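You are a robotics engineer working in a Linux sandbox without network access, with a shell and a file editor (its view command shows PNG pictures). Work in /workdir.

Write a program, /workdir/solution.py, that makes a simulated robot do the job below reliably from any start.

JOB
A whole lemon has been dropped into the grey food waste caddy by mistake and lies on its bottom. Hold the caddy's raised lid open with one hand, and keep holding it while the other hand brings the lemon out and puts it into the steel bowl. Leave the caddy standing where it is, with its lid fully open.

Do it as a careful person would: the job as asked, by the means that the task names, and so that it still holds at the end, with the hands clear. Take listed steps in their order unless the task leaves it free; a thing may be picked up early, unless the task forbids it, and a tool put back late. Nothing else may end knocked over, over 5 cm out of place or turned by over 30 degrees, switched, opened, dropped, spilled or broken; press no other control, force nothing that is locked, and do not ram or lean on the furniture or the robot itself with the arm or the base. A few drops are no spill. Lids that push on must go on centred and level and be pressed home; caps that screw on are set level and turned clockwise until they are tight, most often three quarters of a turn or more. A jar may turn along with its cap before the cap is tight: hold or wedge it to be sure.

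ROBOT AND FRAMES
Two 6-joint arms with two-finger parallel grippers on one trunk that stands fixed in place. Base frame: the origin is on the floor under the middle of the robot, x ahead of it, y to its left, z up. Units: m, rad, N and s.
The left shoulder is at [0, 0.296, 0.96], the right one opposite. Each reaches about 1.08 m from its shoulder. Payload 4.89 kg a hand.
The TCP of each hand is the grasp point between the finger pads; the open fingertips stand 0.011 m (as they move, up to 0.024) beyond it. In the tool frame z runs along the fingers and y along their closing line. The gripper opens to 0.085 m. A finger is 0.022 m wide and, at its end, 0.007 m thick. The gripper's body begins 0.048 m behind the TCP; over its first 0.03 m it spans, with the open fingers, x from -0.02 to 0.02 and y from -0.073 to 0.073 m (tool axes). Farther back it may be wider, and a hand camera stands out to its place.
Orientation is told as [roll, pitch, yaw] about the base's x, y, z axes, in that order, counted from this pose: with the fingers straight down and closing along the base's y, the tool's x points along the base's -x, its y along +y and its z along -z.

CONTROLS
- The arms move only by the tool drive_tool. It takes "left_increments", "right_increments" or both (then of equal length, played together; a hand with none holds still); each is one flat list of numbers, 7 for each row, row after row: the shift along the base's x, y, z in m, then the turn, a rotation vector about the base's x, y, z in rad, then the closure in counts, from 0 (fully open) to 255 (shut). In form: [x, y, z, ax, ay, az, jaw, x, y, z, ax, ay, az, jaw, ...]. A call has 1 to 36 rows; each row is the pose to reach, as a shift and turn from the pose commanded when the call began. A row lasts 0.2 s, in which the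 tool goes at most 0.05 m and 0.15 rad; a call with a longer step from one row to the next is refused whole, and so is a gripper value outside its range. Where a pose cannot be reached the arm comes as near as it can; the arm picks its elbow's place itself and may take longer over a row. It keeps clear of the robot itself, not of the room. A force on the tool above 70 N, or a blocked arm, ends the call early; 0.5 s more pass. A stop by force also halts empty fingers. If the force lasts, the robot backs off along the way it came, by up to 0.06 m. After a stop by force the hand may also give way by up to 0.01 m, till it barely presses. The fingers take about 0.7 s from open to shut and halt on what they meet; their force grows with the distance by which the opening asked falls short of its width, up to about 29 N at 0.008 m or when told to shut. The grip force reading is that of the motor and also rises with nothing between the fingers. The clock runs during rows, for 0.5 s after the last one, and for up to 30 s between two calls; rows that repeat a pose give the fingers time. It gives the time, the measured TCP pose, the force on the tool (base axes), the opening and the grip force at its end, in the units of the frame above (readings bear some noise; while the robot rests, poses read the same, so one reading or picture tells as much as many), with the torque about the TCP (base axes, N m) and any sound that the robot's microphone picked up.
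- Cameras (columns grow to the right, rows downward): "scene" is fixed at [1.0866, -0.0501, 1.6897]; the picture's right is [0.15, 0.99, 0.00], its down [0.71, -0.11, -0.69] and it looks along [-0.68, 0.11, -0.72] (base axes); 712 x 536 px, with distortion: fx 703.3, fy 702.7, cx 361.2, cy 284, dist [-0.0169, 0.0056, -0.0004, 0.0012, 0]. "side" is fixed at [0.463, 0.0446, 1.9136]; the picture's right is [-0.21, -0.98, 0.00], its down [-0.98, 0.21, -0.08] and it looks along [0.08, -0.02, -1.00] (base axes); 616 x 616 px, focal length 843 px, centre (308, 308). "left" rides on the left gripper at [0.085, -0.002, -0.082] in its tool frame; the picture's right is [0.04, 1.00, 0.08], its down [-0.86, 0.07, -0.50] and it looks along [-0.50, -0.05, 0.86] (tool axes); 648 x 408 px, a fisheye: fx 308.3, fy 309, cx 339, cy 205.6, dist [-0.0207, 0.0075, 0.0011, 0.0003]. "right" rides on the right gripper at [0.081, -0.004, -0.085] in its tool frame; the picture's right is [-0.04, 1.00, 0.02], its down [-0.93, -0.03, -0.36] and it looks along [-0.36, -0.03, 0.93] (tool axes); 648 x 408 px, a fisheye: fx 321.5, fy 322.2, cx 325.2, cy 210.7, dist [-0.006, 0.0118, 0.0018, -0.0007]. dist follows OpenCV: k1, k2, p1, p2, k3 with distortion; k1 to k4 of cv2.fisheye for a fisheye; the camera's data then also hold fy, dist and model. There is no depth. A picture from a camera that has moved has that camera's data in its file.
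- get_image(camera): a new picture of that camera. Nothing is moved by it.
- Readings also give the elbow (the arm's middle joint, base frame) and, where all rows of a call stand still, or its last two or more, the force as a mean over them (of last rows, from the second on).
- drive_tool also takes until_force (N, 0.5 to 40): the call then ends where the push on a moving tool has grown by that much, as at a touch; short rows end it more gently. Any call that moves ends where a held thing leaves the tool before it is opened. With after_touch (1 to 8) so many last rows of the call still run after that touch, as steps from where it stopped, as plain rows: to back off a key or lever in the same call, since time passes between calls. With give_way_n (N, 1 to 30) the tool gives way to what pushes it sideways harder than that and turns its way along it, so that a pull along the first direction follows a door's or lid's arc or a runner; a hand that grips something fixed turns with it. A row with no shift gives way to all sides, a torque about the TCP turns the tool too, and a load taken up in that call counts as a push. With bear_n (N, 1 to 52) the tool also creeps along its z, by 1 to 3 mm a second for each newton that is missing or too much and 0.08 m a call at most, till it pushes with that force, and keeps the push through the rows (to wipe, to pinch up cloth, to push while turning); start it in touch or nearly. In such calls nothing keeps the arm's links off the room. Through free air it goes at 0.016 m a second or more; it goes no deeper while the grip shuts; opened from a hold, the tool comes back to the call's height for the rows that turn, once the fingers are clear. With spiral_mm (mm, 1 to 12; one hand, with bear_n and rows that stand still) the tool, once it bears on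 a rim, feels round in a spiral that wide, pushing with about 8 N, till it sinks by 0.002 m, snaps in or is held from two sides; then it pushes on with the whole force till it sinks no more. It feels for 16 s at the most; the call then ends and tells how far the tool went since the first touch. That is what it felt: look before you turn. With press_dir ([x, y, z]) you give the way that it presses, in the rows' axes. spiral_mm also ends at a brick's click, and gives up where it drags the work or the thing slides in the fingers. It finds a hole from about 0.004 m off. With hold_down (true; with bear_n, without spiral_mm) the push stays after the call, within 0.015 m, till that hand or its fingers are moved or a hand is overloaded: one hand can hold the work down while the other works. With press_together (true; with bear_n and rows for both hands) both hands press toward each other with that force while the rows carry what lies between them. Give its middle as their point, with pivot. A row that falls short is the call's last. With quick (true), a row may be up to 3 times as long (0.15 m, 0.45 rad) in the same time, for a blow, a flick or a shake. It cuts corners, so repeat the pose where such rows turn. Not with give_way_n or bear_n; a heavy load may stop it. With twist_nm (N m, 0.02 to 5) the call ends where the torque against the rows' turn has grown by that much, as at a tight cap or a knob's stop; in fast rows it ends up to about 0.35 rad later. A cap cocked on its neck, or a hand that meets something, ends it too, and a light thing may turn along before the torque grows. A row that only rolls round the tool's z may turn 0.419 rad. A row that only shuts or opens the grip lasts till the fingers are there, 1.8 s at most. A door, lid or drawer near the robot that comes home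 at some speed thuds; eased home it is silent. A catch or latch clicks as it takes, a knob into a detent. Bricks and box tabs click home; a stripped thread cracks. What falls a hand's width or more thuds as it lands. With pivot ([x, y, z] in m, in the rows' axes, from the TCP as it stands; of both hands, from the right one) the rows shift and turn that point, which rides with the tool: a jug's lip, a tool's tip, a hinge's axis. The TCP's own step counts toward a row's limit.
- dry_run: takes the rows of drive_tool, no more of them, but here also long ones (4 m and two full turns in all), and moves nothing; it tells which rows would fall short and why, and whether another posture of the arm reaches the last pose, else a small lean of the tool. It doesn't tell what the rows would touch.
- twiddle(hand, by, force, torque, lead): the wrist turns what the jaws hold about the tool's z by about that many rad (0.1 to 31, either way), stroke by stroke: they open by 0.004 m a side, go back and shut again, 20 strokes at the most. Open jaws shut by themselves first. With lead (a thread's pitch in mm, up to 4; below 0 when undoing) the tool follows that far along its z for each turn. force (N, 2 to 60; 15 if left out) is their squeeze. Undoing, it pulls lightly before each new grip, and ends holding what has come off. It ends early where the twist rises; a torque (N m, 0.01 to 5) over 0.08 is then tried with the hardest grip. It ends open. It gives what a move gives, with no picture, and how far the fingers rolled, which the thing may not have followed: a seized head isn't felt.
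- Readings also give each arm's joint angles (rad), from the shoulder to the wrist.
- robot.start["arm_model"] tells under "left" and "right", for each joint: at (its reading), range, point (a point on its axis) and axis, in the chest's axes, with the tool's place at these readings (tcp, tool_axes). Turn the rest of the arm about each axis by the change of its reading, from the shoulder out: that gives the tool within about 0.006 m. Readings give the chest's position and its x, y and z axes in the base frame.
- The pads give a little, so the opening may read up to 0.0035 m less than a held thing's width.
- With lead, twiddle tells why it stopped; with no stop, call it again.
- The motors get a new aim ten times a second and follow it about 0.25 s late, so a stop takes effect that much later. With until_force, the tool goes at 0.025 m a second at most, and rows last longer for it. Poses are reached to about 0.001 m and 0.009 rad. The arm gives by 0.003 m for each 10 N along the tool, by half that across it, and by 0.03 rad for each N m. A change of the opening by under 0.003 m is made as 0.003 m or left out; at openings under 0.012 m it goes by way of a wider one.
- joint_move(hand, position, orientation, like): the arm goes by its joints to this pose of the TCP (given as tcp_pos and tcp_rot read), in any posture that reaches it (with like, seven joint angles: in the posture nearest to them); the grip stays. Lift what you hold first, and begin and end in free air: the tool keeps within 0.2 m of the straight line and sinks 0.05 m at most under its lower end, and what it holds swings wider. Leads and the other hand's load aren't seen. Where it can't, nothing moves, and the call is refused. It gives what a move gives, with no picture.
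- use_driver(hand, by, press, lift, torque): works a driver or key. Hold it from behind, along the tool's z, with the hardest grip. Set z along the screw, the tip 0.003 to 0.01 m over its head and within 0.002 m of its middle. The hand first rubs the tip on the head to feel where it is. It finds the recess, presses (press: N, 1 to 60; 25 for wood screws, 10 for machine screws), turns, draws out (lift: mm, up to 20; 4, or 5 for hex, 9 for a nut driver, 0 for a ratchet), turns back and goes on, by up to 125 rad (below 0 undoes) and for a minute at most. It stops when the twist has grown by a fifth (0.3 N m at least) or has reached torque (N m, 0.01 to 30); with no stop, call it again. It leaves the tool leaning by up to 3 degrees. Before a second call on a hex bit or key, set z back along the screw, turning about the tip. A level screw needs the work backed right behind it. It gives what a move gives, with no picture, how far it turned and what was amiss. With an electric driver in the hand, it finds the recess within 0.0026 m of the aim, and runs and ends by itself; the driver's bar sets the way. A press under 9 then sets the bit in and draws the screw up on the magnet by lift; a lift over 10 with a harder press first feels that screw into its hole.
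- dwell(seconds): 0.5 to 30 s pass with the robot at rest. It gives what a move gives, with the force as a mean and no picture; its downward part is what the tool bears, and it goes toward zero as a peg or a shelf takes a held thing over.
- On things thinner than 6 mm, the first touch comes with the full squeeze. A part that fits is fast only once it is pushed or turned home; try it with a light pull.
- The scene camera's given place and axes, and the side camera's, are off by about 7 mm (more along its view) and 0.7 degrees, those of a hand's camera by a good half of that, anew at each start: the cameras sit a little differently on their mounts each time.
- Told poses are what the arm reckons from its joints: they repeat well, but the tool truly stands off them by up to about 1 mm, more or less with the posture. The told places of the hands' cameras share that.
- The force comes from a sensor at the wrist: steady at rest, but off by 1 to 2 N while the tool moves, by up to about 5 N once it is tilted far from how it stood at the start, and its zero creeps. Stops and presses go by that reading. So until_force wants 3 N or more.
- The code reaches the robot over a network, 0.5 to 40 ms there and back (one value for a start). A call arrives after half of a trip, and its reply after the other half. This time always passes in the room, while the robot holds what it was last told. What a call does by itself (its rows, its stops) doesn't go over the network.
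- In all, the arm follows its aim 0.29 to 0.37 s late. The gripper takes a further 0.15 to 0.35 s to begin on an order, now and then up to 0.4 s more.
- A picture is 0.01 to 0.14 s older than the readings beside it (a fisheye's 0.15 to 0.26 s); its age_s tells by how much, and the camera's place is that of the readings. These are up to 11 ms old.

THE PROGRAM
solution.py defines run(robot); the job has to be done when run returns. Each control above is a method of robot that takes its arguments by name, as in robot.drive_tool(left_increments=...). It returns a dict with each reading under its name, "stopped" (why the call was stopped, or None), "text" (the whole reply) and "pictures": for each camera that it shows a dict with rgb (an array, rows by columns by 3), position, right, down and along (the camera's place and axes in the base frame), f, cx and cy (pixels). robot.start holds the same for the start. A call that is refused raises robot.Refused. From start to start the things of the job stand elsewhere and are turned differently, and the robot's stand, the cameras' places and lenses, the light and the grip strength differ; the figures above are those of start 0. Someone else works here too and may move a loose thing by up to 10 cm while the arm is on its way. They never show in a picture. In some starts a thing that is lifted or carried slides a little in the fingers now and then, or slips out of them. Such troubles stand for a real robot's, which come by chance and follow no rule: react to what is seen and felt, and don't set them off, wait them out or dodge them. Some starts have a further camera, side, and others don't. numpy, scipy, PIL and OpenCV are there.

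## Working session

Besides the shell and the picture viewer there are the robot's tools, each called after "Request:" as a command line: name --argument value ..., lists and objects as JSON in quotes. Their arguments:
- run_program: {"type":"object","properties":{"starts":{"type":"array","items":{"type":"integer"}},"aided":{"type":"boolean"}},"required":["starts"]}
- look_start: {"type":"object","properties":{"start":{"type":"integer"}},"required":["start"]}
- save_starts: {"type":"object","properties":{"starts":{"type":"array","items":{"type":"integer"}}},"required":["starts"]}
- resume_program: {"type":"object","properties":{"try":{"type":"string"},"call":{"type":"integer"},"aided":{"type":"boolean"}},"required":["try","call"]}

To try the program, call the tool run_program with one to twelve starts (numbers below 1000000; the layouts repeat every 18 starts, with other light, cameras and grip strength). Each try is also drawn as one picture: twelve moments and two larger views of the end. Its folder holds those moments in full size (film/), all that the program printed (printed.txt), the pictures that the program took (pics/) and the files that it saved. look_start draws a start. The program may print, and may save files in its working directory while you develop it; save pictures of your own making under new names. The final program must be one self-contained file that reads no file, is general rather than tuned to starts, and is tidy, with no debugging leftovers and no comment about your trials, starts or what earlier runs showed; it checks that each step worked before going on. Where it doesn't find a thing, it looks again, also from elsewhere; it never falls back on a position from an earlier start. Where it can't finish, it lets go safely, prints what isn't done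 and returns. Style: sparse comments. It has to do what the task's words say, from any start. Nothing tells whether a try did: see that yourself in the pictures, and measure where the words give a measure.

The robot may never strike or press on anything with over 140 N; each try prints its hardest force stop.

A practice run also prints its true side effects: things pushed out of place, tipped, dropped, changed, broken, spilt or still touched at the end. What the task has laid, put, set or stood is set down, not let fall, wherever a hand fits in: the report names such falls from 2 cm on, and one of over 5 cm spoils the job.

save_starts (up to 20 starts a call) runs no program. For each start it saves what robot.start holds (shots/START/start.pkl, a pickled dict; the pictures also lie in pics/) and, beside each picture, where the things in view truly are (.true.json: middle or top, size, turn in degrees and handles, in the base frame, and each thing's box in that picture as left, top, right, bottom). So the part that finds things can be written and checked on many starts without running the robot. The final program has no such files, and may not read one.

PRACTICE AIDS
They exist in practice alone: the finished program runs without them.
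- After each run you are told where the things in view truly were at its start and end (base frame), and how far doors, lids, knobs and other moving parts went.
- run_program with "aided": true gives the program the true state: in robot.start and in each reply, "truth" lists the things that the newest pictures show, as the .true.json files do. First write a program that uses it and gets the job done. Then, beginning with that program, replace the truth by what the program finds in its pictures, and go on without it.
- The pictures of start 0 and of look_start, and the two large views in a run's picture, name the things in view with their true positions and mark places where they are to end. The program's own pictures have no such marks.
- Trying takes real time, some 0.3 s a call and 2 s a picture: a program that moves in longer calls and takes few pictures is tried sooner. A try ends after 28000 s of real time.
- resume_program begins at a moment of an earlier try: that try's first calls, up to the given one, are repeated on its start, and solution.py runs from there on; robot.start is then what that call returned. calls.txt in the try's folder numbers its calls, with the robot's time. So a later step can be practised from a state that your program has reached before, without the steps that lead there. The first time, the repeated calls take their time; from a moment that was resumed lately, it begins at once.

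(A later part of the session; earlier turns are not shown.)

```bash
cd /workdir && cat build.sh && wc -l src/*.py && cat src/a_head.py && cat src/b_vision.py
```

```text
#!/bin/bash
cd /workdir; cat src/a_head.py src/b_vision.py src/c_motion.py src/d_job.py > solution.py; cp solution.py clean.py
if [ "$1" != final ]; then cat src/z_debug.py >> solution.py; echo "NO_SIDE = ${NO_SIDE:-False}" >> solution.py; [ -n "$1" ] && cat $1 >> solution.py; fi
python3 -m py_compile solution.py
  276 src/a_head.py
  387 src/b_vision.py
  299 src/c_motion.py
  335 src/d_job.py
   56 src/z_debug.py
 1353 total
"""Hold the caddy's lid with one hand while the other moves the lemon into the steel bowl."""
import contextlib
import itertools

import cv2
import numpy as np
from scipy.ndimage import map_coordinates
from scipy.optimize import differential_evolution
from scipy.spatial.transform import Rotation

HANDS = ("left", "right")
X, Y, Z = np.eye(3)
FINGERS_DOWN = np.diag([-1.0, 1.0, -1.0])
FULL_OPENING = 0.085
RELEASE_OPENING = 0.075
LID_OPENING = 0.005
JAW_STEP = 0.003
LIGHT_SQUEEZE = 10.0
SQUARE_ENOUGH = 0.15

# Shapes at scale 1. A rounded rectangle is (half width, half depth, corner radius).
CADDY_HEIGHT = 0.1905
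CADDY_FLOOR = 0.008
CADDY_LIP = np.array([0.1086, 0.0951, 0.0404])
CADDY_MOUTH = np.array([0.1007, 0.0875, 0.0335])
CADDY_BOTTOM = np.array([0.0851, 0.0721, 0.0304])
CADDY_HINGE = np.array([0.0, 0.096, 0.191])
BAIL_MIDDLE = np.array([0.0, 0.12, 0.155])
BAIL_HALVES = np.array([0.118, 0.015, 0.012])
LID_SHAPE = np.array([0.1064, 0.0917, 0.0365])
LID_MIDDLE = np.array([0.0, 0.0975, -0.0055])
LID_EDGE = np.array([0.003, 0.006])
LID_OPEN = np.radians(108)
BOWL_PROFILE = np.array([[0.0, 0.008], [0.0515, 0.008], [0.07, 0.035], [0.0854, 0.069]])
BOWL_EDGE = np.array([0.0034, 0.0034])
LEMON_RADII = np.array([0.038, 0.029, 0.031])
LEMON_SPHERE = np.array([[0.0, 0.0, 0.0, 0.042]])
LEMON_ROUGHNESS = 0.0025
LEMON_REST = 0.033  # height of its middle over the table when it lies in the caddy or bowl


class Failure(Exception):
    """A step that could not be done."""


class Setback(Exception):
    """An attempt on the lemon that has to be begun anew."""


# ---------------------------------------------------------------- geometry

def norm(v):
    return np.sqrt(dot(v, v))


def dot(a, b):
    return np.einsum("...i,...i->...", a, b)


def unit(v):
    return v / (norm(v)[..., None] + 1e-12)


def turn(rotvec):
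    return Rotation.from_rotvec(rotvec).as_matrix()


def turn_between(start, end):
    return Rotation.from_matrix(end @ np.swapaxes(start, -1, -2)).as_rotvec()


def grid(*axes):
    return np.array(list(itertools.product(*axes)), float)


def circle(count):
    angle = np.arange(count) * 2 * np.pi / count
    return np.column_stack([np.cos(angle), np.sin(angle), np.zeros(count)])


def rectangle_basis(per_side=12, per_corner=6):
    """Outline of a rounded rectangle as shares of its corners' centres, and its normals."""
    side = (np.arange(per_side) + 0.5) / per_side * 2 - 1
    arc = (np.arange(per_corner) + 0.5) / per_corner * np.pi / 2
    shares = grid([1], [*side, *np.ones(per_corner)], [0])
    normals = turn(np.outer([*np.zeros(per_side), *arc], Z)) @ X
    quarters = turn(np.outer(np.arange(4) * np.pi / 2, Z))
    return [np.vstack([part @ q.T for q in quarters]) for part in (shares, normals)]


RECTANGLE_SHARES, RECTANGLE_NORMALS = rectangle_basis()


def rectangle(shape):
    a, b, r = shape
    return RECTANGLE_SHARES * [a - r, b - r, 0] + r * RECTANGLE_NORMALS


def rectangle_distance(points, shape):
    """Signed distance in x and y from a rounded rectangle, negative inside."""
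    a, b, r = shape
    u, v = np.abs(points[..., 0]) - a + r, np.abs(points[..., 1]) - b + r
    return np.hypot(np.maximum(u, 0), np.maximum(v, 0)) + np.minimum(np.maximum(u, v), 0) - r


# A caddy is [x, y, z of its foot, yaw, scale, lid angle], with the hinge on its +y side.
# A bowl is [x, y, z of its foot, scale]; a lemon is [x, y, z of its middle, yaw, scale].

def lid_frame(caddy):
    """Middle and axes of the lid: x along the hinge, y away from it, z toward the caddy."""
    body = turn(caddy[3] * Z)
    axes = body @ turn((np.pi - caddy[5]) * X)
    return caddy[:3] + caddy[4] * (body @ CADDY_HINGE + axes @ LID_MIDDLE), axes


def lemon_axes(lemon):
    return turn(lemon[3] * Z)


def crossing(eye, points, origin, axes):
    """Where sight lines cross a plane, in its axes, and whether they do before the points."""
    near, far = (eye - origin) @ axes, (points - origin) @ axes
    share = near[2] / (near[2] - far[:, 2] + 1e-12)
    return near + share[:, None] * (far - near), (share > 0) & (share < 1)


def behind_lid(caddy, eye, points):
    at, between = crossing(eye, points, *lid_frame(caddy))
    return between & (rectangle_distance(at, LID_SHAPE * caddy[4]) < 0.008)


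def behind_spheres(spheres, eye, points):
    centres, radii = spheres[:, :3] - eye, spheres[:, 3]
    along = unit(points - eye) @ centres.T
    hit = (dot(centres, centres) - along ** 2 < radii ** 2) & (along > radii + 0.02)
    return (hit & (along < norm(points - eye)[:, None])).any(axis=1)


def silhouette(points, outward, up, edge, eye):
    """Outline of a flat thing's rounded edge, with radii edge along outward and up."""
    across = unit(np.cross(np.cross(up, outward), points - eye))
    across *= np.sign(dot(across, outward))[:, None]
    a, b = edge[0] * dot(across, outward)[:, None], edge[1] * dot(across, up)[:, None]
    return points + (edge[0] * a * outward + edge[1] * b * up) / np.hypot(a, b), across


def curve(points, across, tangent, rise=0, visible=True):
    """Edge points; rise is the sign of the brightness step across them, 0 if unknown."""
    count = len(points)
    return points, across, tangent, np.full(count, rise), np.ones(count, bool) & visible


def joined(*curves):
    return [np.concatenate(column) for column in zip(*curves)]


def tub_outline(caddy, eye):
    axes, scale = turn(caddy[3] * Z), caddy[4]
    top = caddy[:3] + scale * CADDY_HEIGHT * Z
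    out = RECTANGLE_NORMALS @ axes.T
    tangent = np.cross(Z, out)
    lip, mouth, bottom = (rectangle(scale * s) @ axes.T
                          for s in (CADDY_LIP, CADDY_MOUTH, CADDY_BOTTOM))
    bottom += caddy[:3] + CADDY_FLOOR * Z
    seen = rectangle_distance(crossing(eye, bottom, top, axes)[0], scale * CADDY_MOUTH) < -0.004
    return joined(curve(top + lip, out, tangent), curve(top + mouth, out, tangent, 1),
                  curve(bottom, out, tangent, -1, seen))


def lid_outline(caddy, eye):
    middle, axes = lid_frame(caddy)
    out = RECTANGLE_NORMALS @ axes.T
    flat = rectangle(caddy[4] * LID_SHAPE)
    points, across = silhouette(middle + flat @ axes.T, out, axes[:, 2], caddy[4] * LID_EDGE, eye)
    return curve(points, across, np.cross(axes[:, 2], out), 0, RECTANGLE_NORMALS[:, 1] > -0.8)


def bowl_outline(bowl, eye):
    (flat, floor), (radius, height) = bowl[3] * BOWL_PROFILE[[1, -1]]
    out = circle(48)
    tangent = np.cross(Z, out)
    top = bowl[:3] + height * Z
    rim, bottom = top + radius * out, bowl[:3] + floor * Z + flat * out
    seen = norm(crossing(eye, bottom, top, np.eye(3))[0]) < radius - 0.007
    return joined(curve(*silhouette(rim, out, Z, BOWL_EDGE, eye), tangent),
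                  curve(*silhouette(rim, -out, Z, BOWL_EDGE, eye), tangent),
                  curve(bottom, out, tangent, -1, seen))


def lemon_outline(lemon, eye):
    shape = lemon_axes(lemon) * LEMON_RADII * lemon[4]
    inverse = np.linalg.inv(shape)
    to_eye = inverse @ (eye - lemon[:3])
    square = max(to_eye @ to_eye, 1.01)
    first = unit(np.cross(to_eye, X))
    out = circle(40) @ [first, unit(np.cross(to_eye, first)), to_eye]
    ball = to_eye / square + np.sqrt(1 - 1 / square) * out
    tangent = unit(np.cross(to_eye, out) @ shape.T)
    return curve(lemon[:3] + ball @ shape.T, unit(ball @ inverse), tangent, -1)


PARTS = {"tub": ("caddy", tub_outline), "lid": ("caddy", lid_outline),
         "bowl": ("bowl", bowl_outline), "lemon": ("lemon", lemon_outline)}


def tub_distance(caddy, points, solid=False):
    """Distance from the caddy's wall or, if solid, from all that it encloses as well."""
    local = (points - caddy[:3]) @ turn(caddy[3] * Z) / caddy[4]
    share = np.clip(local[..., 2] / CADDY_HEIGHT, 0, 1)
    inner = rectangle_distance(local, [b + share * (m - b)
                                       for b, m in zip(CADDY_BOTTOM, CADDY_MOUTH)])
    outer = inner - (CADDY_LIP[0] - CADDY_MOUTH[0])
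    side = outer if solid else np.maximum(-inner, outer)
    return caddy[4] * prism_distance(side, local[..., 2] - CADDY_HEIGHT)


def prism_distance(side, end):
    return (np.hypot(np.maximum(side, 0), np.maximum(end, 0))
            + np.minimum(np.maximum(side, end), 0))


def lid_distance(caddy, points):
    middle, axes = lid_frame(caddy)
    local = (points - middle) @ axes
    return prism_distance(rectangle_distance(local, caddy[4] * LID_SHAPE) - 0.008,
                          np.abs(local[..., 2]) - LID_EDGE[1])


def bail_distance(caddy, points):
    local = (points - caddy[:3]) @ turn(caddy[3] * Z) - caddy[4] * BAIL_MIDDLE
    return norm(np.maximum(np.abs(local) - caddy[4] * BAIL_HALVES, 0))


def bowl_distance(bowl, points):
    local = points - bowl[:3]
    section = np.stack([norm(local[..., :2]), local[..., 2]], -1)
    profile = bowl[3] * BOWL_PROFILE
    gaps = []
    for start, along in zip(profile, np.diff(profile, axis=0)):
        share = np.clip((section - start) @ along / (along @ along), 0, 1)
        gaps.append(norm(section - start - share[..., None] * along))
    return np.min(gaps, axis=0) - BOWL_EDGE[0]


def lemon_distance(lemon, points):
    local = (points - lemon[:3]) @ lemon_axes(lemon) / (lemon[4] * LEMON_RADII)
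    return (norm(local) - 1) / norm(unit(local) / (lemon[4] * LEMON_RADII))


def skew(axes, lemon):
    """The angle by which the fingers' closing line is off square to the lemon's length."""
    return np.arcsin(np.abs(axes[..., 1] @ lemon_axes(lemon)[:, 0]).clip(0, 1))


def in_caddy(caddy, point):
    return tub_distance(caddy, point[:3], solid=True) < 0


def in_bowl(bowl, point):
    return norm(point[:2] - bowl[:2]) < 0.06 and point[2] < bowl[2] + BOWL_PROFILE[-1, 1]


def blend(start, end, shares):
    """Poses between two (position, axes) poses, along a new first axis."""
    shift, spin = end[0] - start[0], turn_between(start[1], end[1])
    spins = np.multiply.outer(shares, spin)
    return (start[0] + np.multiply.outer(shares, shift),
            turn(spins.reshape(-1, 3)).reshape(spins.shape + (3,)) @ start[1])


def hand_axes(yaw, lean_x=0.0, lean_y=0.0):
    """Fingers down, turned about the vertical and then leaned about the base's x and y."""
    outer = np.multiply.outer
    return turn(outer(lean_x, X) + outer(lean_y, Y)) @ turn(outer(yaw, Z)) @ FINGERS_DOWN


# ---------------------------------------------------------------- vision

def sample(image, pixels):
    return map_coordinates(image, [pixels[..., 1], pixels[..., 0]], order=1)


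def gradient(image):
    return [cv2.Sobel(image, cv2.CV_32F, *order, scale=0.125) for order in ((1, 0), (0, 1))]


class View:
    """One picture, its camera and the robot's spheres that may hide things in it."""

    def __init__(self, camera, picture, spheres):
        self.camera, self.spheres = camera, spheres
        self.origin = np.array(picture["position"], float)
        self.axes = np.array([picture[k] for k in ("right", "down", "along")], float)
        self.focal = np.array([picture["f"], picture.get("fy", picture["f"])], float)
        self.centre = np.array([picture["cx"], picture["cy"]], float)
        self.dist = np.array(picture.get("dist", np.zeros(5)), float)
        self.fisheye = picture.get("model") == "fisheye"
        rgb = cv2.GaussianBlur(np.asarray(picture["rgb"], np.float32), (0, 0), 0.8)
        red, green, blue = cv2.split(rgb)
        self.size = np.array(red.shape[::-1])
        self.light = np.sqrt((0.3 * red + 0.59 * green + 0.11 * blue + 20) / 128)
        self.yellow = (np.minimum(red, 0.3 * red + 0.7 * green) - blue) / (rgb.max(axis=2) + 25)
        self.slopes = {"light": gradient(self.light), "yellow": gradient(self.yellow)}

    def eye(self, error):
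        return self.origin + error[:3] @ self.axes

    def project(self, points, error):
        local = (points - self.eye(error)) @ (turn(error[3:]) @ self.axes).T
        flat, depth, k = local[..., :2], local[..., 2], self.dist
        if self.fisheye:
            angle = np.arctan2(norm(flat), depth)
            flat = unit(flat) * (angle * np.polyval([*k[3::-1], 1], angle ** 2))[..., None]
        else:
            flat = np.clip(flat / np.maximum(depth, 1e-3)[..., None], -1.5, 1.5)
            r2, skew = dot(flat, flat)[..., None], k[[3, 2]]
            gain = np.polyval([k[4], k[1], k[0], 1], r2) + 2 * (flat @ skew)[..., None]
            flat = flat * gain + r2 * skew
        return flat * self.focal + self.centre

    def rays(self, pixels, error):
        flat = ((pixels - self.centre) / self.focal).reshape(-1, 1, 2)
        lens = cv2.fisheye if self.fisheye else cv2
        flat = lens.undistortPoints(flat, np.eye(3), self.dist)[:, 0]
        return unit(np.column_stack([flat, np.ones(len(flat))])) @ turn(error[3:]) @ self.axes

    def edge_strength(self, part, pixels, normals, rise):
        """The slope across an expected edge, and a score from 0 to 1 for its being there."""
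        slope = np.stack([sample(s, pixels)
                          for s in self.slopes["yellow" if part == "lemon" else "light"]], -1)
        across = dot(slope, normals)
        across = np.where(rise == 0, np.abs(across), np.maximum(rise * across, 0))
        return across, across ** 2 / (dot(slope, slope) + (0.03 if part == "lemon" else 0.012) ** 2)

    def yellow_blobs(self, error):
        """Oval yellow patches as (direction, distance if a lemon, quality)."""
        blobs = []
        for level in np.arange(0.2, 0.75, 0.075):
            mask = cv2.morphologyEx((self.yellow > level).astype(np.uint8), cv2.MORPH_OPEN,
                                    np.ones((3, 3), np.uint8))
            for contour in cv2.findContours(mask, cv2.RETR_LIST, cv2.CHAIN_APPROX_NONE)[0]:
                area = cv2.contourArea(contour)
                if area < 150 or area < 0.88 * cv2.contourArea(cv2.convexHull(contour)):
                    continue
                pixels = contour[:, 0].astype(float)
                middle = pixels.mean(axis=0)
                inside, outside = (sample(self.yellow, middle + k * (pixels - middle))
                                   for k in (0.7, 1.3))
                rays = self.rays(pixels, error)
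                length, width = np.sqrt(2 * np.linalg.eigvalsh(np.cov(rays.T))[:0:-1])
                if length < 2.5 * width:
                    blobs.append((unit(rays.mean(axis=0)), LEMON_RADII[1] / width,
                                  np.median(inside - outside)))
        distinct = []
        for blob in sorted(blobs, key=lambda b: -b[2]):
            if blob[2] > 0.12 and all(norm(blob[0] - b[0]) * blob[1] > 0.02 for b in distinct):
< truncated lines 368-386 >
...me):
        return self.state[name]

    def expected(self, view, part):
        """Indices, pixels, normals and brightness steps of a part's edge points in a view."""
        thing, outline = PARTS[part]
        error = self[view.camera]
        eye = view.eye(error)
        points, across, tangent, rise, visible = outline(self[thing], eye)
        pixels = view.project(points, error)
        normals = unit(view.project(points + 1e-4 * tangent, error) - pixels) @ [[0, 1], [-1, 0]]
        normals *= np.sign(dot(normals, view.project(points + 1e-4 * across, error) - pixels))[:, None]
        visible = visible & ~behind_spheres(view.spheres, eye, points)
        visible &= ((pixels > 4) & (pixels < view.size - 5)).all(axis=1)
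        if part != "lemon":
            visible &= ~behind_spheres(LEMON_SPHERE + [*self["lemon"][:3], 0], eye, points)
        if part != "lid":
            visible &= ~behind_lid(self["caddy"], eye, points)
        if thing != "caddy":
            sight = points + np.linspace(0.01, 0.6, 60)[:, None, None] * (eye - points)
            visible &= tub_distance(self["caddy"], sight).min(axis=0) > 0.002
        index = np.flatnonzero(visible)
        return index, pixels[index], normals[index], rise[index]

    def in_pixels(self, view, part, length):
        return length * view.focal[0] / norm(self[PARTS[part][0]][:3] - view.origin)

    def leeway(self, view, part):
        """By how many pixels a true outline may depart from the modelled one."""
        return max(1, round(self.in_pixels(view, part, LEMON_ROUGHNESS))) if part == "lemon" else 1

    def support(self, views, part):
        """Mean edge score of a part where it is thought to be, 0 if it is out of sight."""
        scores = []
        for view in views:
            _, pixels, normals, rise = self.expected(view, part)
            leeway = self.leeway(view, part)
            near = pixels + np.arange(-leeway, leeway + 1)[:, None, None] * normals
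            scores.extend(view.edge_strength(part, near, normals, rise)[1].max(axis=0))
        return np.mean(scores) if len(scores) >= 12 else 0.0

    def shown(self, views, part):
        return self.support(views, part) > self.ENOUGH[part]

    def measure(self, view, part, slack):
        """Matches the outline as a whole within slack metres, then each point to its edge."""
        index, pixels, normals, rise = self.expected(view, part)
        if len(index) < 12:
            return None
        if slack:
            reach = min(int(self.in_pixels(view, part, slack)) + 1, 16)
            shifts = grid(*[np.arange(-reach, reach + 1)] * 2)[:, None]
            spokes = pixels - pixels.mean(axis=0)
            trials = np.concatenate([pixels + k * slack * spokes + shifts for k in range(-3, 4)])
            strength, score = view.edge_strength(part, trials, normals, rise)
            pixels = trials[(score * np.minimum(strength, 0.05) ** 0.3).mean(axis=1).argmax()]
        leeway = self.leeway(view, part)
        steps = np.arange(-6 * leeway, 6 * leeway + 1) / 2
        strength, score = view.edge_strength(part, pixels + steps[:, None, None] * normals,
                                             normals, rise)
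        nearness = np.exp(-(steps[:, None] / leeway) ** 2 / 18)
        peak = (strength * nearness).argmax(axis=0).clip(2, len(steps) - 3)
        each = np.arange(len(index))
        low, top, high = (strength[peak + k, each] for k in (-2, 0, 2))
        offset = steps[peak] + (high - low) / (2 * np.maximum(2 * top - low - high, 1e-9))
        good = (top >= np.maximum(low, high)) & (score[peak, each] > 0.3)
        if good.sum() < max(10, 0.35 * len(index)):
            return None
        found = pixels + offset[:, None] * normals
        return view, part, *(a[good] for a in (index, found, normals / leeway, score[peak, each]))

    def adjust(self, measurements, priors):
        """Robust Gauss-Newton steps; priors maps each name to fit to its (mean, spread)."""
        ends = np.cumsum([len(self[name]) for name in priors])
        columns = {name: np.arange(end - len(self[name]), end) for name, end in zip(priors, ends)}
        mean, spread = (np.concatenate(c) for c in zip(*priors.values()))
        for tolerance in (8.0, 2.0, 1.0, 0.7):
            matrix = np.diag(spread ** -2.0)
            vector = matrix @ (mean - np.concatenate([self[name] for name in priors]))
            for measurement in measurements:
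                names, miss, jacobian = self.linearised(measurement, priors)
                weight = 0.3 * measurement[-1] / (1 + (miss / tolerance) ** 2)
                used = np.concatenate([columns[name] for name in names])
                matrix[np.ix_(used, used)] += jacobian * weight @ jacobian.T
                vector[used] -= jacobian * weight @ miss
            step = np.linalg.solve(matrix, vector)
            for name in priors:
                self.state[name] = self[name] + step[columns[name]]

    def linearised(self, measurement, free):
        view, part, index, found, normals, _ = measurement
        thing, outline = PARTS[part]
        error = self[view.camera]
        eye = view.eye(error)

        def misses(points, error):
            return dot(view.project(points[index], error) - found, normals)

        def nudged(values):
            return values + 1e-6 * np.eye(len(values))

        points = outline(self[thing], eye)[0]
        names, miss = [thing], misses(points, error)
        changed = [misses(outline(values, eye)[0], error) for values in nudged(self[thing])]
        if view.camera in free:
            names.append(view.camera)
            changed += [misses(points, values) for values in nudged(error)]
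        return names, miss, (np.array(changed) - miss) / 1e-6

    def fit(self, views, parts, priors, slacks):
        for slack in slacks:
            measurements = [self.measure(view, part, slack) for view in views for part in parts]
            self.adjust([m for m in measurements if m], priors)

    def calibrate(self, views, parts, slacks):
        priors = {thing: (self[thing], np.array(self.SPREAD[thing]))
                  for thing in (PARTS[part][0] for part in parts)}
        for view in views:
            share = 0.55 if view.camera in HANDS else 1.0
            priors[view.camera] = (np.zeros(6), share * self.MOUNT_SPREAD)
        self.fit(views, parts, priors, slacks)

    def lemon_candidates(self, views):
        """Places where the views agree on a lemon-sized yellow oval, the likeliest first."""
        sights = [(k, view.eye(self[view.camera]), *blob) for k, view in enumerate(views)
                  for blob in view.yellow_blobs(self[view.camera])]
        ranked = []
        for pair in itertools.combinations(sights, 2):
            if pair[0][0] == pair[1][0] or pair[0][2] @ pair[1][2] > 0.985:
                continue
            place = meeting_point(pair)
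            agreeing = [s for s in sights if norm(np.cross(place - s[1], s[2])) < 0.03
                        and 0.55 < (place - s[1]) @ s[2] / s[3] < 1.25]
            if len({s[0] for s in agreeing}) > 1:
                ranked.append((sum(s[4] ** 2 for s in agreeing), meeting_point(agreeing)))
        return distinct_places(ranked)

    def match_plane(self, views, middle, reach, outlines, slack):
        """Scores level outlines at places round middle: (places, a map for each outline)."""
        cell, half = 0.003, 51
        span = np.arange(-int(reach / cell) - half, int(reach / cell) + half + 1) * cell
        plane = middle + span[None, :, None] * X + span[:, None, None] * Y
        templates = np.zeros((len(outlines), 2 * half + 1, 2 * half + 1, 2), np.float32)
        for template, (points, normals) in zip(templates, outlines):
            column, row = np.round(points[:, :2] / cell).astype(int).T + half
            template[row, column] = doubled_angle(*normals[:, :2].T, 0) / len(points)
        window = np.ones([2 * int(slack / cell) + 1] * 2, np.uint8)
        maps = 0
        for view in views:
            pixels = view.project(plane, self[view.camera])
            field = doubled_angle(*gradient(sample(view.light, pixels)), 0.012)
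            field[((pixels < 4) | (pixels > view.size - 5)).any(axis=-1)] = 0
            field = cv2.GaussianBlur(field, (0, 0), 1.0)
            maps = maps + np.array([cv2.dilate(cv2.matchTemplate(field, t, cv2.TM_CCORR), window)
                                    for t in templates]).clip(0) ** 2
        return plane[half:-half, half:-half], maps

    def guess_caddy(self, views, lemon, reach=0.08):
        """Searches for the rim round a lemon that lies on the bottom, then for the lid's side."""
        foot = lemon - LEMON_REST * Z
        yaws = np.radians(np.arange(-90, 90, 6))
        guesses = []
        for scale in np.arange(0.86, 1.16, 0.035):
            rim = rectangle(scale * (CADDY_LIP + CADDY_MOUTH) / 2)
            outlines = [(rim @ r.T, RECTANGLE_NORMALS @ r.T) for r in turn(np.outer(yaws, Z))]
            places, maps = self.match_plane(views, foot + scale * CADDY_HEIGHT * Z, reach,
                                            outlines, 0.006)
            k, row, column = np.unravel_index(maps.argmax(), maps.shape)
            guesses.append((maps.max(), [*places[row, column, :2], foot[2], yaws[k], scale, LID_OPEN]))
        best = np.array(max(guesses)[1])

        def lid_evidence(caddy):
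            self.state["caddy"] = caddy
            measurements = [self.measure(view, "lid", 0.012) for view in views]
            return sum(m[-1].sum() for m in measurements if m)

        return max((best, best + [0, 0, 0, np.pi, 0, 0]), key=lid_evidence)

    def bowl_candidates(self, views, foot_z, scale):
        radius, height = scale * BOWL_PROFILE[-1]
        places, (score,) = self.match_plane(views, np.array([0.6, 0.0, foot_z + height]), 0.6,
                                            [(radius * circle(96), circle(96))], 0.004)
        found = []
        for _ in range(4):
            place = places[np.unravel_index(score.argmax(), score.shape)]
            score[norm(places - place) < 0.05] = 0
            found.append(np.array([*place[:2], foot_z, scale]))
        return found

    def resting_lemons(self, view):
        """Places at the table's level where a view shows a lemon-sized yellow oval."""
        eye = view.eye(self[view.camera])
        drop = self["caddy"][2] + LEMON_REST - eye[2]
        return [eye + drop / ray[2] * ray for ray, distance, _ in view.yellow_blobs(self[view.camera])
                if 0.6 < drop / ray[2] / distance < 1.4]

    def yellow_in_bowl(self, view):
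        """Where the bowl's bottom is covered in yellow, if so: its mirror hides any outline."""
        places = self["bowl"][:3] + LEMON_REST * Z + np.vstack([r * circle(12) for r in (0.01, 0.025)])
        patch = np.vstack([r * circle(12) for r in (0.008, 0.014, 0.02)])
        colour = np.median(sample(view.yellow, view.project(places[:, None] + patch,
                                                            self[view.camera])), axis=1)
        return places[colour.argmax()] if colour.max() > 0.4 else None

    def settle(self, views, thing, guesses):
        """Fits a thing of known size from each guess till the pictures bear one out."""
        parts = [part for part in PARTS if PARTS[part][0] == thing]
        before = self.state.get(thing)
        drift = np.array(self.DRIFT[thing])
        for guess in guesses:
            self.state[thing] = guess
            self.fit(views, parts, {thing: (guess, drift)}, (0.012, 0.004, 0))
            if self.shown(views, parts[0]):
                return True
        self.state[thing] = before
        return False

    def discover(self, views):
        """Finds the caddy round the lemon, and the bowl, with no earlier knowledge."""
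        for place in self.lemon_candidates(views)[:3]:
            self.state["lemon"] = np.array([*place, 0.0, 1.0])
            self.state["caddy"] = self.guess_caddy(views, place)
            self.calibrate(views, ["tub", "lid"], (0.016, 0.005, 0))
            if self.shown(views, "tub"):
                bowls = self.bowl_candidates(views, self["caddy"][2], 1.0)
                return (self.settle(views, "bowl", bowls) and self.find_lemon(views)
                        and in_caddy(self["caddy"], self["lemon"]))
        return False

    def note_lookalikes(self, views):
        self.lookalikes = [place for view in views for place in self.resting_lemons(view)
                           if not in_caddy(self["caddy"], place)]

    def find_caddy(self, views):
        known = self["caddy"]
        kept = np.array([False, False, True, False, True, True])
        fresh = (np.where(kept, known, self.guess_caddy(views, known[:3] + LEMON_REST * Z, reach))
                 for reach in (0.04, 0.13))
        return self.settle(views, "caddy", itertools.chain([known], fresh))

    def find_bowl(self, views):
        known = self["bowl"]
        return (self.settle(views, "bowl", [known])
                or self.settle(views, "bowl", self.bowl_candidates(views, *known[2:])))

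    def settle_lemon(self, view, places):
        yaw, scale = self["lemon"][3:]
        return self.settle([view], "lemon", [np.array([*place, yaw + spin, scale])
                                             for place in places[:3] for spin in (0.0, 1.0, 2.0)])

    def find_lemon(self, views):
        """Looks in the caddy, in the bowl, then on the table round them."""
        sightings = [(view, self.resting_lemons(view)) for view in views]
        for view, places in sightings:
            if self.settle_lemon(view, [p for p in places if in_caddy(self["caddy"], p)]):
                return True
        for place in map(self.yellow_in_bowl, views):
            if place is not None:
                self.put_lemon(place)
                return True
        return any(self.settle_lemon(view, list(filter(self.is_stray, places)))
                   for view, places in sightings)

    def is_stray(self, place):
        return (min(norm(place - self[thing][:3]) for thing in ("caddy", "bowl")) < 0.35
                and all(norm(place - other) > 0.05 for other in self.lookalikes))

    def put_lemon(self, place):
        self.state["lemon"] = np.append(place, self["lemon"][3:])


def distinct_places(ranked):
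    places = []
    for _, place in sorted(ranked, key=lambda entry: -entry[0]):
        if all(norm(place - other) > 0.04 for other in places):
            places.append(place)
    return places


def doubled_angle(x, y, noise):
    """Directions without their sign, faded where they are no longer than the noise."""
    return np.stack([x * x - y * y, 2 * x * y], -1) / (x * x + y * y + noise ** 2)[..., None]


def meeting_point(sights):
    across = [(np.eye(3) - np.outer(s[2], s[2])) / s[3] ** 2 for s in sights]
    return np.linalg.lstsq(sum(across), sum(a @ s[1] for a, s in zip(across, sights)), rcond=None)[0]
```

```bash
cd /workdir && cat src/c_motion.py
```

```text
# ---------------------------------------------------------------- arms and planning

# Spheres (x, y, z, radius) in the tool frame; a finger's y counts from its pad's face.
HAND_SPHERES = np.vstack([
    grid([0], [0], np.arange(-0.105, -0.28, -0.02), [0.039]),
    grid([0], [-0.02, 0.02], [-0.068], [0.02]),
    grid([0], [-0.05, 0.05], [-0.08], [0.017]),
    [[0.046, 0, -0.116, 0.007], [0.059, 0, -0.109, 0.007], [0.0785, 0, -0.099, 0.012]],
    grid([0.085], [-0.013, 0.013], [-0.084], [0]),
    grid([0.0945], [-0.013, 0.013], [-0.104], [0]),
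    [[-0.0425, 0, -0.095, 0.011]],
    grid([-0.0535], [-0.017, 0.017], [-0.084, -0.119], [0])])
FINGER_SPHERES = np.vstack([
    grid([-0.008, 0.008], [0.004], [0.0075], [0.004]),
    grid([-0.005, 0.005], [0.006], [-0.003, -0.018], [0.007]),
    grid([-0.01, 0.01], [0.0225], [-0.038], [0.008]),
    [[0, 0.008, -0.035, 0.014], [0, 0.014, -0.058, 0.016]]])


def finger_spheres(opening):
    advance = 0.013 * (1 - (opening / FULL_OPENING) ** 2)
    finger = FINGER_SPHERES + [0, opening / 2, advance, 0]
    return np.vstack([finger, finger * [1, -1, 1, 1]])


def hand_spheres(opening):
    return np.vstack([HAND_SPHERES, finger_spheres(opening)])


def sphere_centres(position, axes, tool_spheres):
    return position[..., None, :] + tool_spheres[:, :3] @ np.swapaxes(axes, -1, -2)


class Arm:
    """Where an arm's links lie for a tool pose, in the posture that the arm starts in."""

    def __init__(self, start, hand):
        model = start["arm_model"][hand]
        chest, axes = np.array(start["chest position"]), np.array(start["chest axes"])
        joints = chest + np.array(model["point"]) @ axes
        normal, wrist_axis = np.array(model["axis"])[[1, 5]] @ axes
        tcp = chest + np.array(model["tcp"]) @ axes
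        along = unit(tcp - joints[6])
        self.base = joints[0]
        self.offsets = (joints[[1, 3, 5]] - self.base) @ normal
        self.upper, self.fore = norm(np.cross(joints[[3, 4]] - joints[[1, 3]], normal))
        self.link = (tcp - joints[5]) @ wrist_axis * np.sign(wrist_axis @ np.cross(along, normal))
        self.tool = (tcp - joints[5]) @ along

    def spheres(self, position, axes, tool_spheres):
        """Sphere centres and radii, and how far each pose lies outside the arm's easy range."""
        along = axes[..., 2]
        wrist = position - self.tool * along
        flat = (wrist - self.base)[..., :2]
        heading = (np.arctan2(flat[..., 1], flat[..., 0])
                   - np.arcsin(np.clip(self.offsets[2] / norm(flat), -1, 1)))
        normal = np.multiply.outer(np.cos(heading), Y) - np.multiply.outer(np.sin(heading), X)
        link = self.link * unit(np.cross(along, normal))
        span = wrist - link - self.base - self.offsets[2] * normal
        length = norm(span)
        ahead = (self.upper ** 2 - self.fore ** 2 + length ** 2) / (2 * length)
        rise = np.sqrt(np.maximum(self.upper ** 2 - ahead ** 2, 0))
        elbow = ahead[..., None] * unit(span) + rise[..., None] * np.cross(unit(span), normal)
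        shoulder, forearm = (self.base + offset * normal for offset in self.offsets[:2])
        side = np.sign(self.offsets[2]) * normal
        rods = [(shoulder, shoulder + elbow, 6, 0.07), (shoulder + elbow, forearm + elbow, 3, 0.075),
                (forearm + elbow, forearm + span, 11, 0.05),
                (forearm + span - 0.025 * side, wrist - link, 5, 0.048),
                (wrist - 1.25 * link, wrist, 4, 0.048)]
        links = np.concatenate([np.linspace(a, b, n, axis=-2) for a, b, n, _ in rods], axis=-2)
        hand = sphere_centres(position, axes, tool_spheres)
        radii = np.concatenate([np.full(n, r) for _, _, n, r in rods] + [tool_spheres[:, 3]])
        strain = np.max([length - 0.97 * (self.upper + self.fore), 0.25 - length,
                         0.2 * (np.abs(dot(along, normal)) - 0.85),
                         0.2 * (dot(axes[..., 0], unit(link)) - 0.85)], axis=0)
        return np.concatenate([links, hand], axis=-2), radii, np.maximum(strain, 0)


def shortfall(value, wanted):
    return np.maximum(wanted - value, 0)


def within(*limits):
    return [(-limit, limit) for limit in limits]


def minimise(cost, bounds, rounds, start=None):
    return differential_evolution(cost, bounds, maxiter=rounds, popsize=120 // len(bounds),
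                                  recombination=0.9, mutation=(0.4, 0.9), tol=1e-3, seed=0, x0=start,
                                  polish=False, vectorized=True, updating="deferred").x


def descent(target, axes, height, shifts):
    """Upper and lower pose: two level shifts, of the upper from the lower and that from target."""
    low = target + shifts[2:].T @ [X, Y]
    high = low + shifts[:2].T @ [X, Y]
    high[..., 2] = height
    return (high, axes), (low, axes)


class Planner:
    """Plans one arm's moves among the things and the other arm."""

    CLUTTER_HEIGHT = 0.08
    ARMS_APART = 0.032

    def __init__(self, arm, scene, other_arm):
        self.arm, self.other_arm = arm, other_arm
        self.caddy, self.bowl = scene["caddy"], scene["bowl"]
        self.table = self.caddy[2]

    def clearance(self, poses, tool_spheres, travelling):
        centres, radii, strain = self.arm.spheres(*poses, tool_spheres)
        over_table = centres[..., 0] > self.arm.base[0] + 0.25
        floor = self.table + travelling * over_table * self.CLUTTER_HEIGHT
        gaps = np.min([tub_distance(self.caddy, centres, travelling),
                       lid_distance(self.caddy, centres) - 0.01, bail_distance(self.caddy, centres),
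                       bowl_distance(self.bowl, centres), centres[..., 2] - floor], axis=0) - radii
        bulky, others = centres[..., radii > 0.01, :], self.other_arm[:, :3]
        squares = dot(bulky, bulky)[..., None] - 2 * bulky @ others.T + dot(others, others)
        apart = (np.sqrt(np.abs(squares)) - self.other_arm[:, 3]).min(axis=-1) - radii[radii > 0.01]
        room = np.minimum(gaps.min(axis=-1), apart.min(axis=-1) - self.ARMS_APART)
        return np.where(strain > 0, np.minimum(room, 0) - strain, room)

    def route(self, start, goal, tool_spheres):
        """Poses to pass through on the way to goal, the goal included."""
        def room(path, steps):
            return np.concatenate([self.clearance(blend(a, b, np.linspace(0, 1, steps)),
                                                  tool_spheres, True) for a, b in zip(path, path[1:])])

        def detour(v):
            thirds = zip(*blend(start, goal, [0.25, 0.75]), (v[:6].T, v[6:].T))
            return [start, *((p + d[..., :3], turn(d[..., 3:]) @ a) for p, a, d in thirds), goal]

        def cost(v):
            path = detour(v)
            length = sum(np.hypot(norm(b[0] - a[0]), 0.2 * norm(turn_between(a[1], b[1])))
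                         for a, b in zip(path, path[1:]))
            return length + 10 * shortfall(room(path, 8), 0.025).sum(axis=0)

        straight = room([start, goal], 40)
        least = min(0.02, straight[0], straight[-1]) - 0.002
        if straight.min() >= least:
            return [goal]
        bounds = 2 * within(0.25, 0.25, 0.25, 0.8, 0.8, 0.8)
        for rounds in (40, 120):
            path = detour(minimise(cost, bounds, rounds, np.zeros(12)))
            if room(path, 30).min() >= min(least, 0.008):
                return path[1:]
        raise Failure("no clear way for the arm was found")

    def pick(self, start, lemon):
        """The grasp that best trades a square hold for room: upper pose, lower pose, room."""
        inside = in_caddy(self.caddy, lemon)
        height = self.table + 0.065 + (self.caddy[4] * CADDY_HEIGHT if inside else self.CLUTTER_HEIGHT)
        middle = np.array([*lemon[:2], self.table + LEMON_REST])
        hand, fingers = hand_spheres(FULL_OPENING), finger_spheres(FULL_OPENING)

        def poses(v):
            return descent(middle, hand_axes(*v[:3]), height, v[3:])

        def gaps(v):
            ends = poses(v)
            room = self.clearance(blend(*ends, np.linspace(0, 1, 9) ** 0.6), hand, False)
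            tips = sphere_centres(*blend(*ends, np.linspace(0.85, 1, 5)), fingers)
            return room.min(axis=0), (lemon_distance(lemon, tips) - fingers[:, 3]).min(axis=(0, -1))

        def cost(v):
            axes = hand_axes(*v[:3])
            room, play = gaps(v)
            askew = skew(axes, lemon)
            off_centre = dot(axes[..., :2, 0], v[5:].T)
            return (1000 * shortfall(room, 0.011) + 5000 * shortfall(room, 0.003)
                    + 500 * shortfall(play, 0.006) + 5000 * shortfall(play, 0.001)
                    + 5 * askew ** 2 + 4 * (askew > SQUARE_ENOUGH) + 100 * shortfall(1.0, askew)
                    + 100 * axes[..., 2, 1] ** 2
                    + 1500 * np.abs(off_centre) + 30000 * (v[5] ** 2 + v[6] ** 2)
                    + 8 * (v[1] ** 2 + v[2] ** 2) + 100 * (v[3] ** 2 + v[4] ** 2) + 0.3 * v[0] ** 2
                    + 0.4 * norm(turn_between(start[1], axes)))

        def search(sectors):
            limits = within(0.5, 0.5, 0.07, 0.07, 0.018, 0.018)
            return [minimise(cost, [yaws, *limits], 50, [np.mean(yaws), *np.zeros(6)]) for yaws in sectors]

        square = lemon[3] % np.pi - np.array([0, np.pi])
        found = search([(yaw - 0.15, yaw + 0.15) for yaw in square if abs(yaw) < 2.6])
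        if min(map(cost, found)) > 6:
            found += search([(-2.6, -1.5), (-1.7, 0.0), (0.0, 1.7), (1.5, 2.6)])
        best = min(found, key=cost)
        return *poses(best), gaps(best)[0]

    def relaying(self, start, lemon, opening, height):
        """Upper and lower pose that lay a gripped lemon along the caddy's middle and leave it."""
        hand = hand_spheres(opening)
        across = turn(self.caddy[3] * Z) @ Y

        def poses(v):
            spin = turn(v[:3].T)
            return descent(lemon[:3] + spin @ (start[0] - lemon[:3]), spin @ start[1], height, v[3:])

        def cost(v):
            high, low = poses(v)
            room = np.concatenate([self.clearance(blend(low, end, np.linspace(0, 0.8, 6)), hand, False)
                                   for end in (start, high)])
            crosswise = np.arcsin(np.abs(turn(v[:3].T) @ lemon_axes(lemon)[:, 0] @ across).clip(0, 1))
            return (20 * shortfall(room.min(axis=0), 0.003) + 3 * shortfall(room, 0.008).mean(axis=0)
                    + norm(lemon[:2] + v[5:].T - self.caddy[:2]) + 0.05 * shortfall(0.7, crosswise)
                    + 0.02 * norm(v[:2].T) + 0.01 * v[2] ** 2 + 0.1 * norm(v[3:5].T))

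        return poses(minimise(cost, within(0.3, 0.3, 1.0, 0.06, 0.06, 0.07, 0.07), 80, np.zeros(7)))

    def place(self, start):
        """Upper and lower pose, and the room, for setting the lemon down in the bowl."""
        middle = self.bowl[:3] + LEMON_REST * Z
        height = self.table + self.CLUTTER_HEIGHT + 0.065

        def poses(v):
            return descent(middle, hand_axes(*v[:3]), height, v[3:])

        def room(v):
            spheres = hand_spheres(RELEASE_OPENING)
            return self.clearance(blend(*poses(v), np.linspace(0, 1, 6)),
                                  spheres[spheres[:, 2] < -0.01], False).min(axis=0)

        def cost(v):
            axes = hand_axes(*v[:3])
            return (1000 * shortfall(room(v), 0.015) + 30 * axes[..., 2, 1] ** 2
                    + 12 * (v[1] ** 2 + v[2] ** 2)
                    + 100 * (v[3] ** 2 + v[4] ** 2) + 5000 * (v[5] ** 2 + v[6] ** 2)
                    + 0.5 * norm(turn_between(start[1], axes)) ** 2)

        best = minimise(cost, within(2.6, 0.8, 0.8, 0.08, 0.08, 0.02, 0.02), 90)
        return *poses(best), room(best)


class Rig:
    """The robot's controls and its latest readings."""

    def __init__(self, robot):
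        self.robot, self.reading = robot, robot.start
        self.arms = {hand: Arm(robot.start, hand) for hand in HANDS}
        self.asked = dict.fromkeys(HANDS, FULL_OPENING)
        self.fixed_cameras = [c for c in robot.start["pictures"] if c not in HANDS]

    def pose(self, hand):
        axes = Rotation.from_euler("xyz", self.reading[hand + "_tcp_rot"]).as_matrix()
        return np.array(self.reading[hand + "_tcp_pos"]), axes @ FINGERS_DOWN

    def opening(self, hand):
        return self.reading[hand + "_opening"]

    def is_at(self, hand, pose, slack=0.004):
        position, axes = self.pose(hand)
        return norm(position - pose[0]) < slack and norm(turn_between(axes, pose[1])) < 10 * slack

    def squeeze(self, hand):
        return self.reading[hand + "_gripper_force"]

    def spheres(self, hand):
        centres, radii, _ = self.arms[hand].spheres(*self.pose(hand), hand_spheres(self.opening(hand)))
        return np.column_stack([centres, radii])

    def view(self, camera, picture):
        return View(camera, picture, np.vstack([self.spheres(h) for h in HANDS]) + [0, 0, 0, 0.005])

    def look(self, *cameras):
        return [self.view(c, self.robot.get_image(camera=c)["pictures"][c]) for c in cameras]

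    def drive(self, hand, steps, **options):
        closure = round(255 * (1 - self.asked[hand] / FULL_OPENING))
        rows = np.column_stack([steps, np.full(len(steps), closure)])
        self.reading = self.robot.drive_tool(**{hand + "_increments": rows.ravel().tolist()}, **options)
        return not self.reading["stopped"]

    def follow(self, hand, path, stride=0.04, **options):
        """Moves through the poses, easing in and out. False if the move was stopped."""
        path = [self.pose(hand), *path]
        rows = []
        for start, end in zip(path, path[1:]):
            strides = max(norm(end[0] - start[0]) / stride, norm(turn_between(start[1], end[1])) / min(0.13, 0.04 + 2.3 * stride))
            time = np.linspace(0, 1, int(1.5 * strides) + 2)[1:]
            rows += zip(*blend(start, end, time * time * (3 - 2 * time)))
        rows.append(rows[-1])
        for first in range(0, len(rows), 36):
            position, axes = self.pose(hand)
            steps = [[*(p - position), *turn_between(axes, a)] for p, a in rows[first:first + 36]]
            if not self.drive(hand, steps, **options):
                return False
        return True

    def wait(self, seconds):
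        self.reading = self.robot.dwell(seconds=seconds)

    def set_opening(self, hand, opening):
        if opening != self.asked[hand]:
            self.asked[hand] = opening
            self.drive(hand, np.zeros((3, 6)))
```

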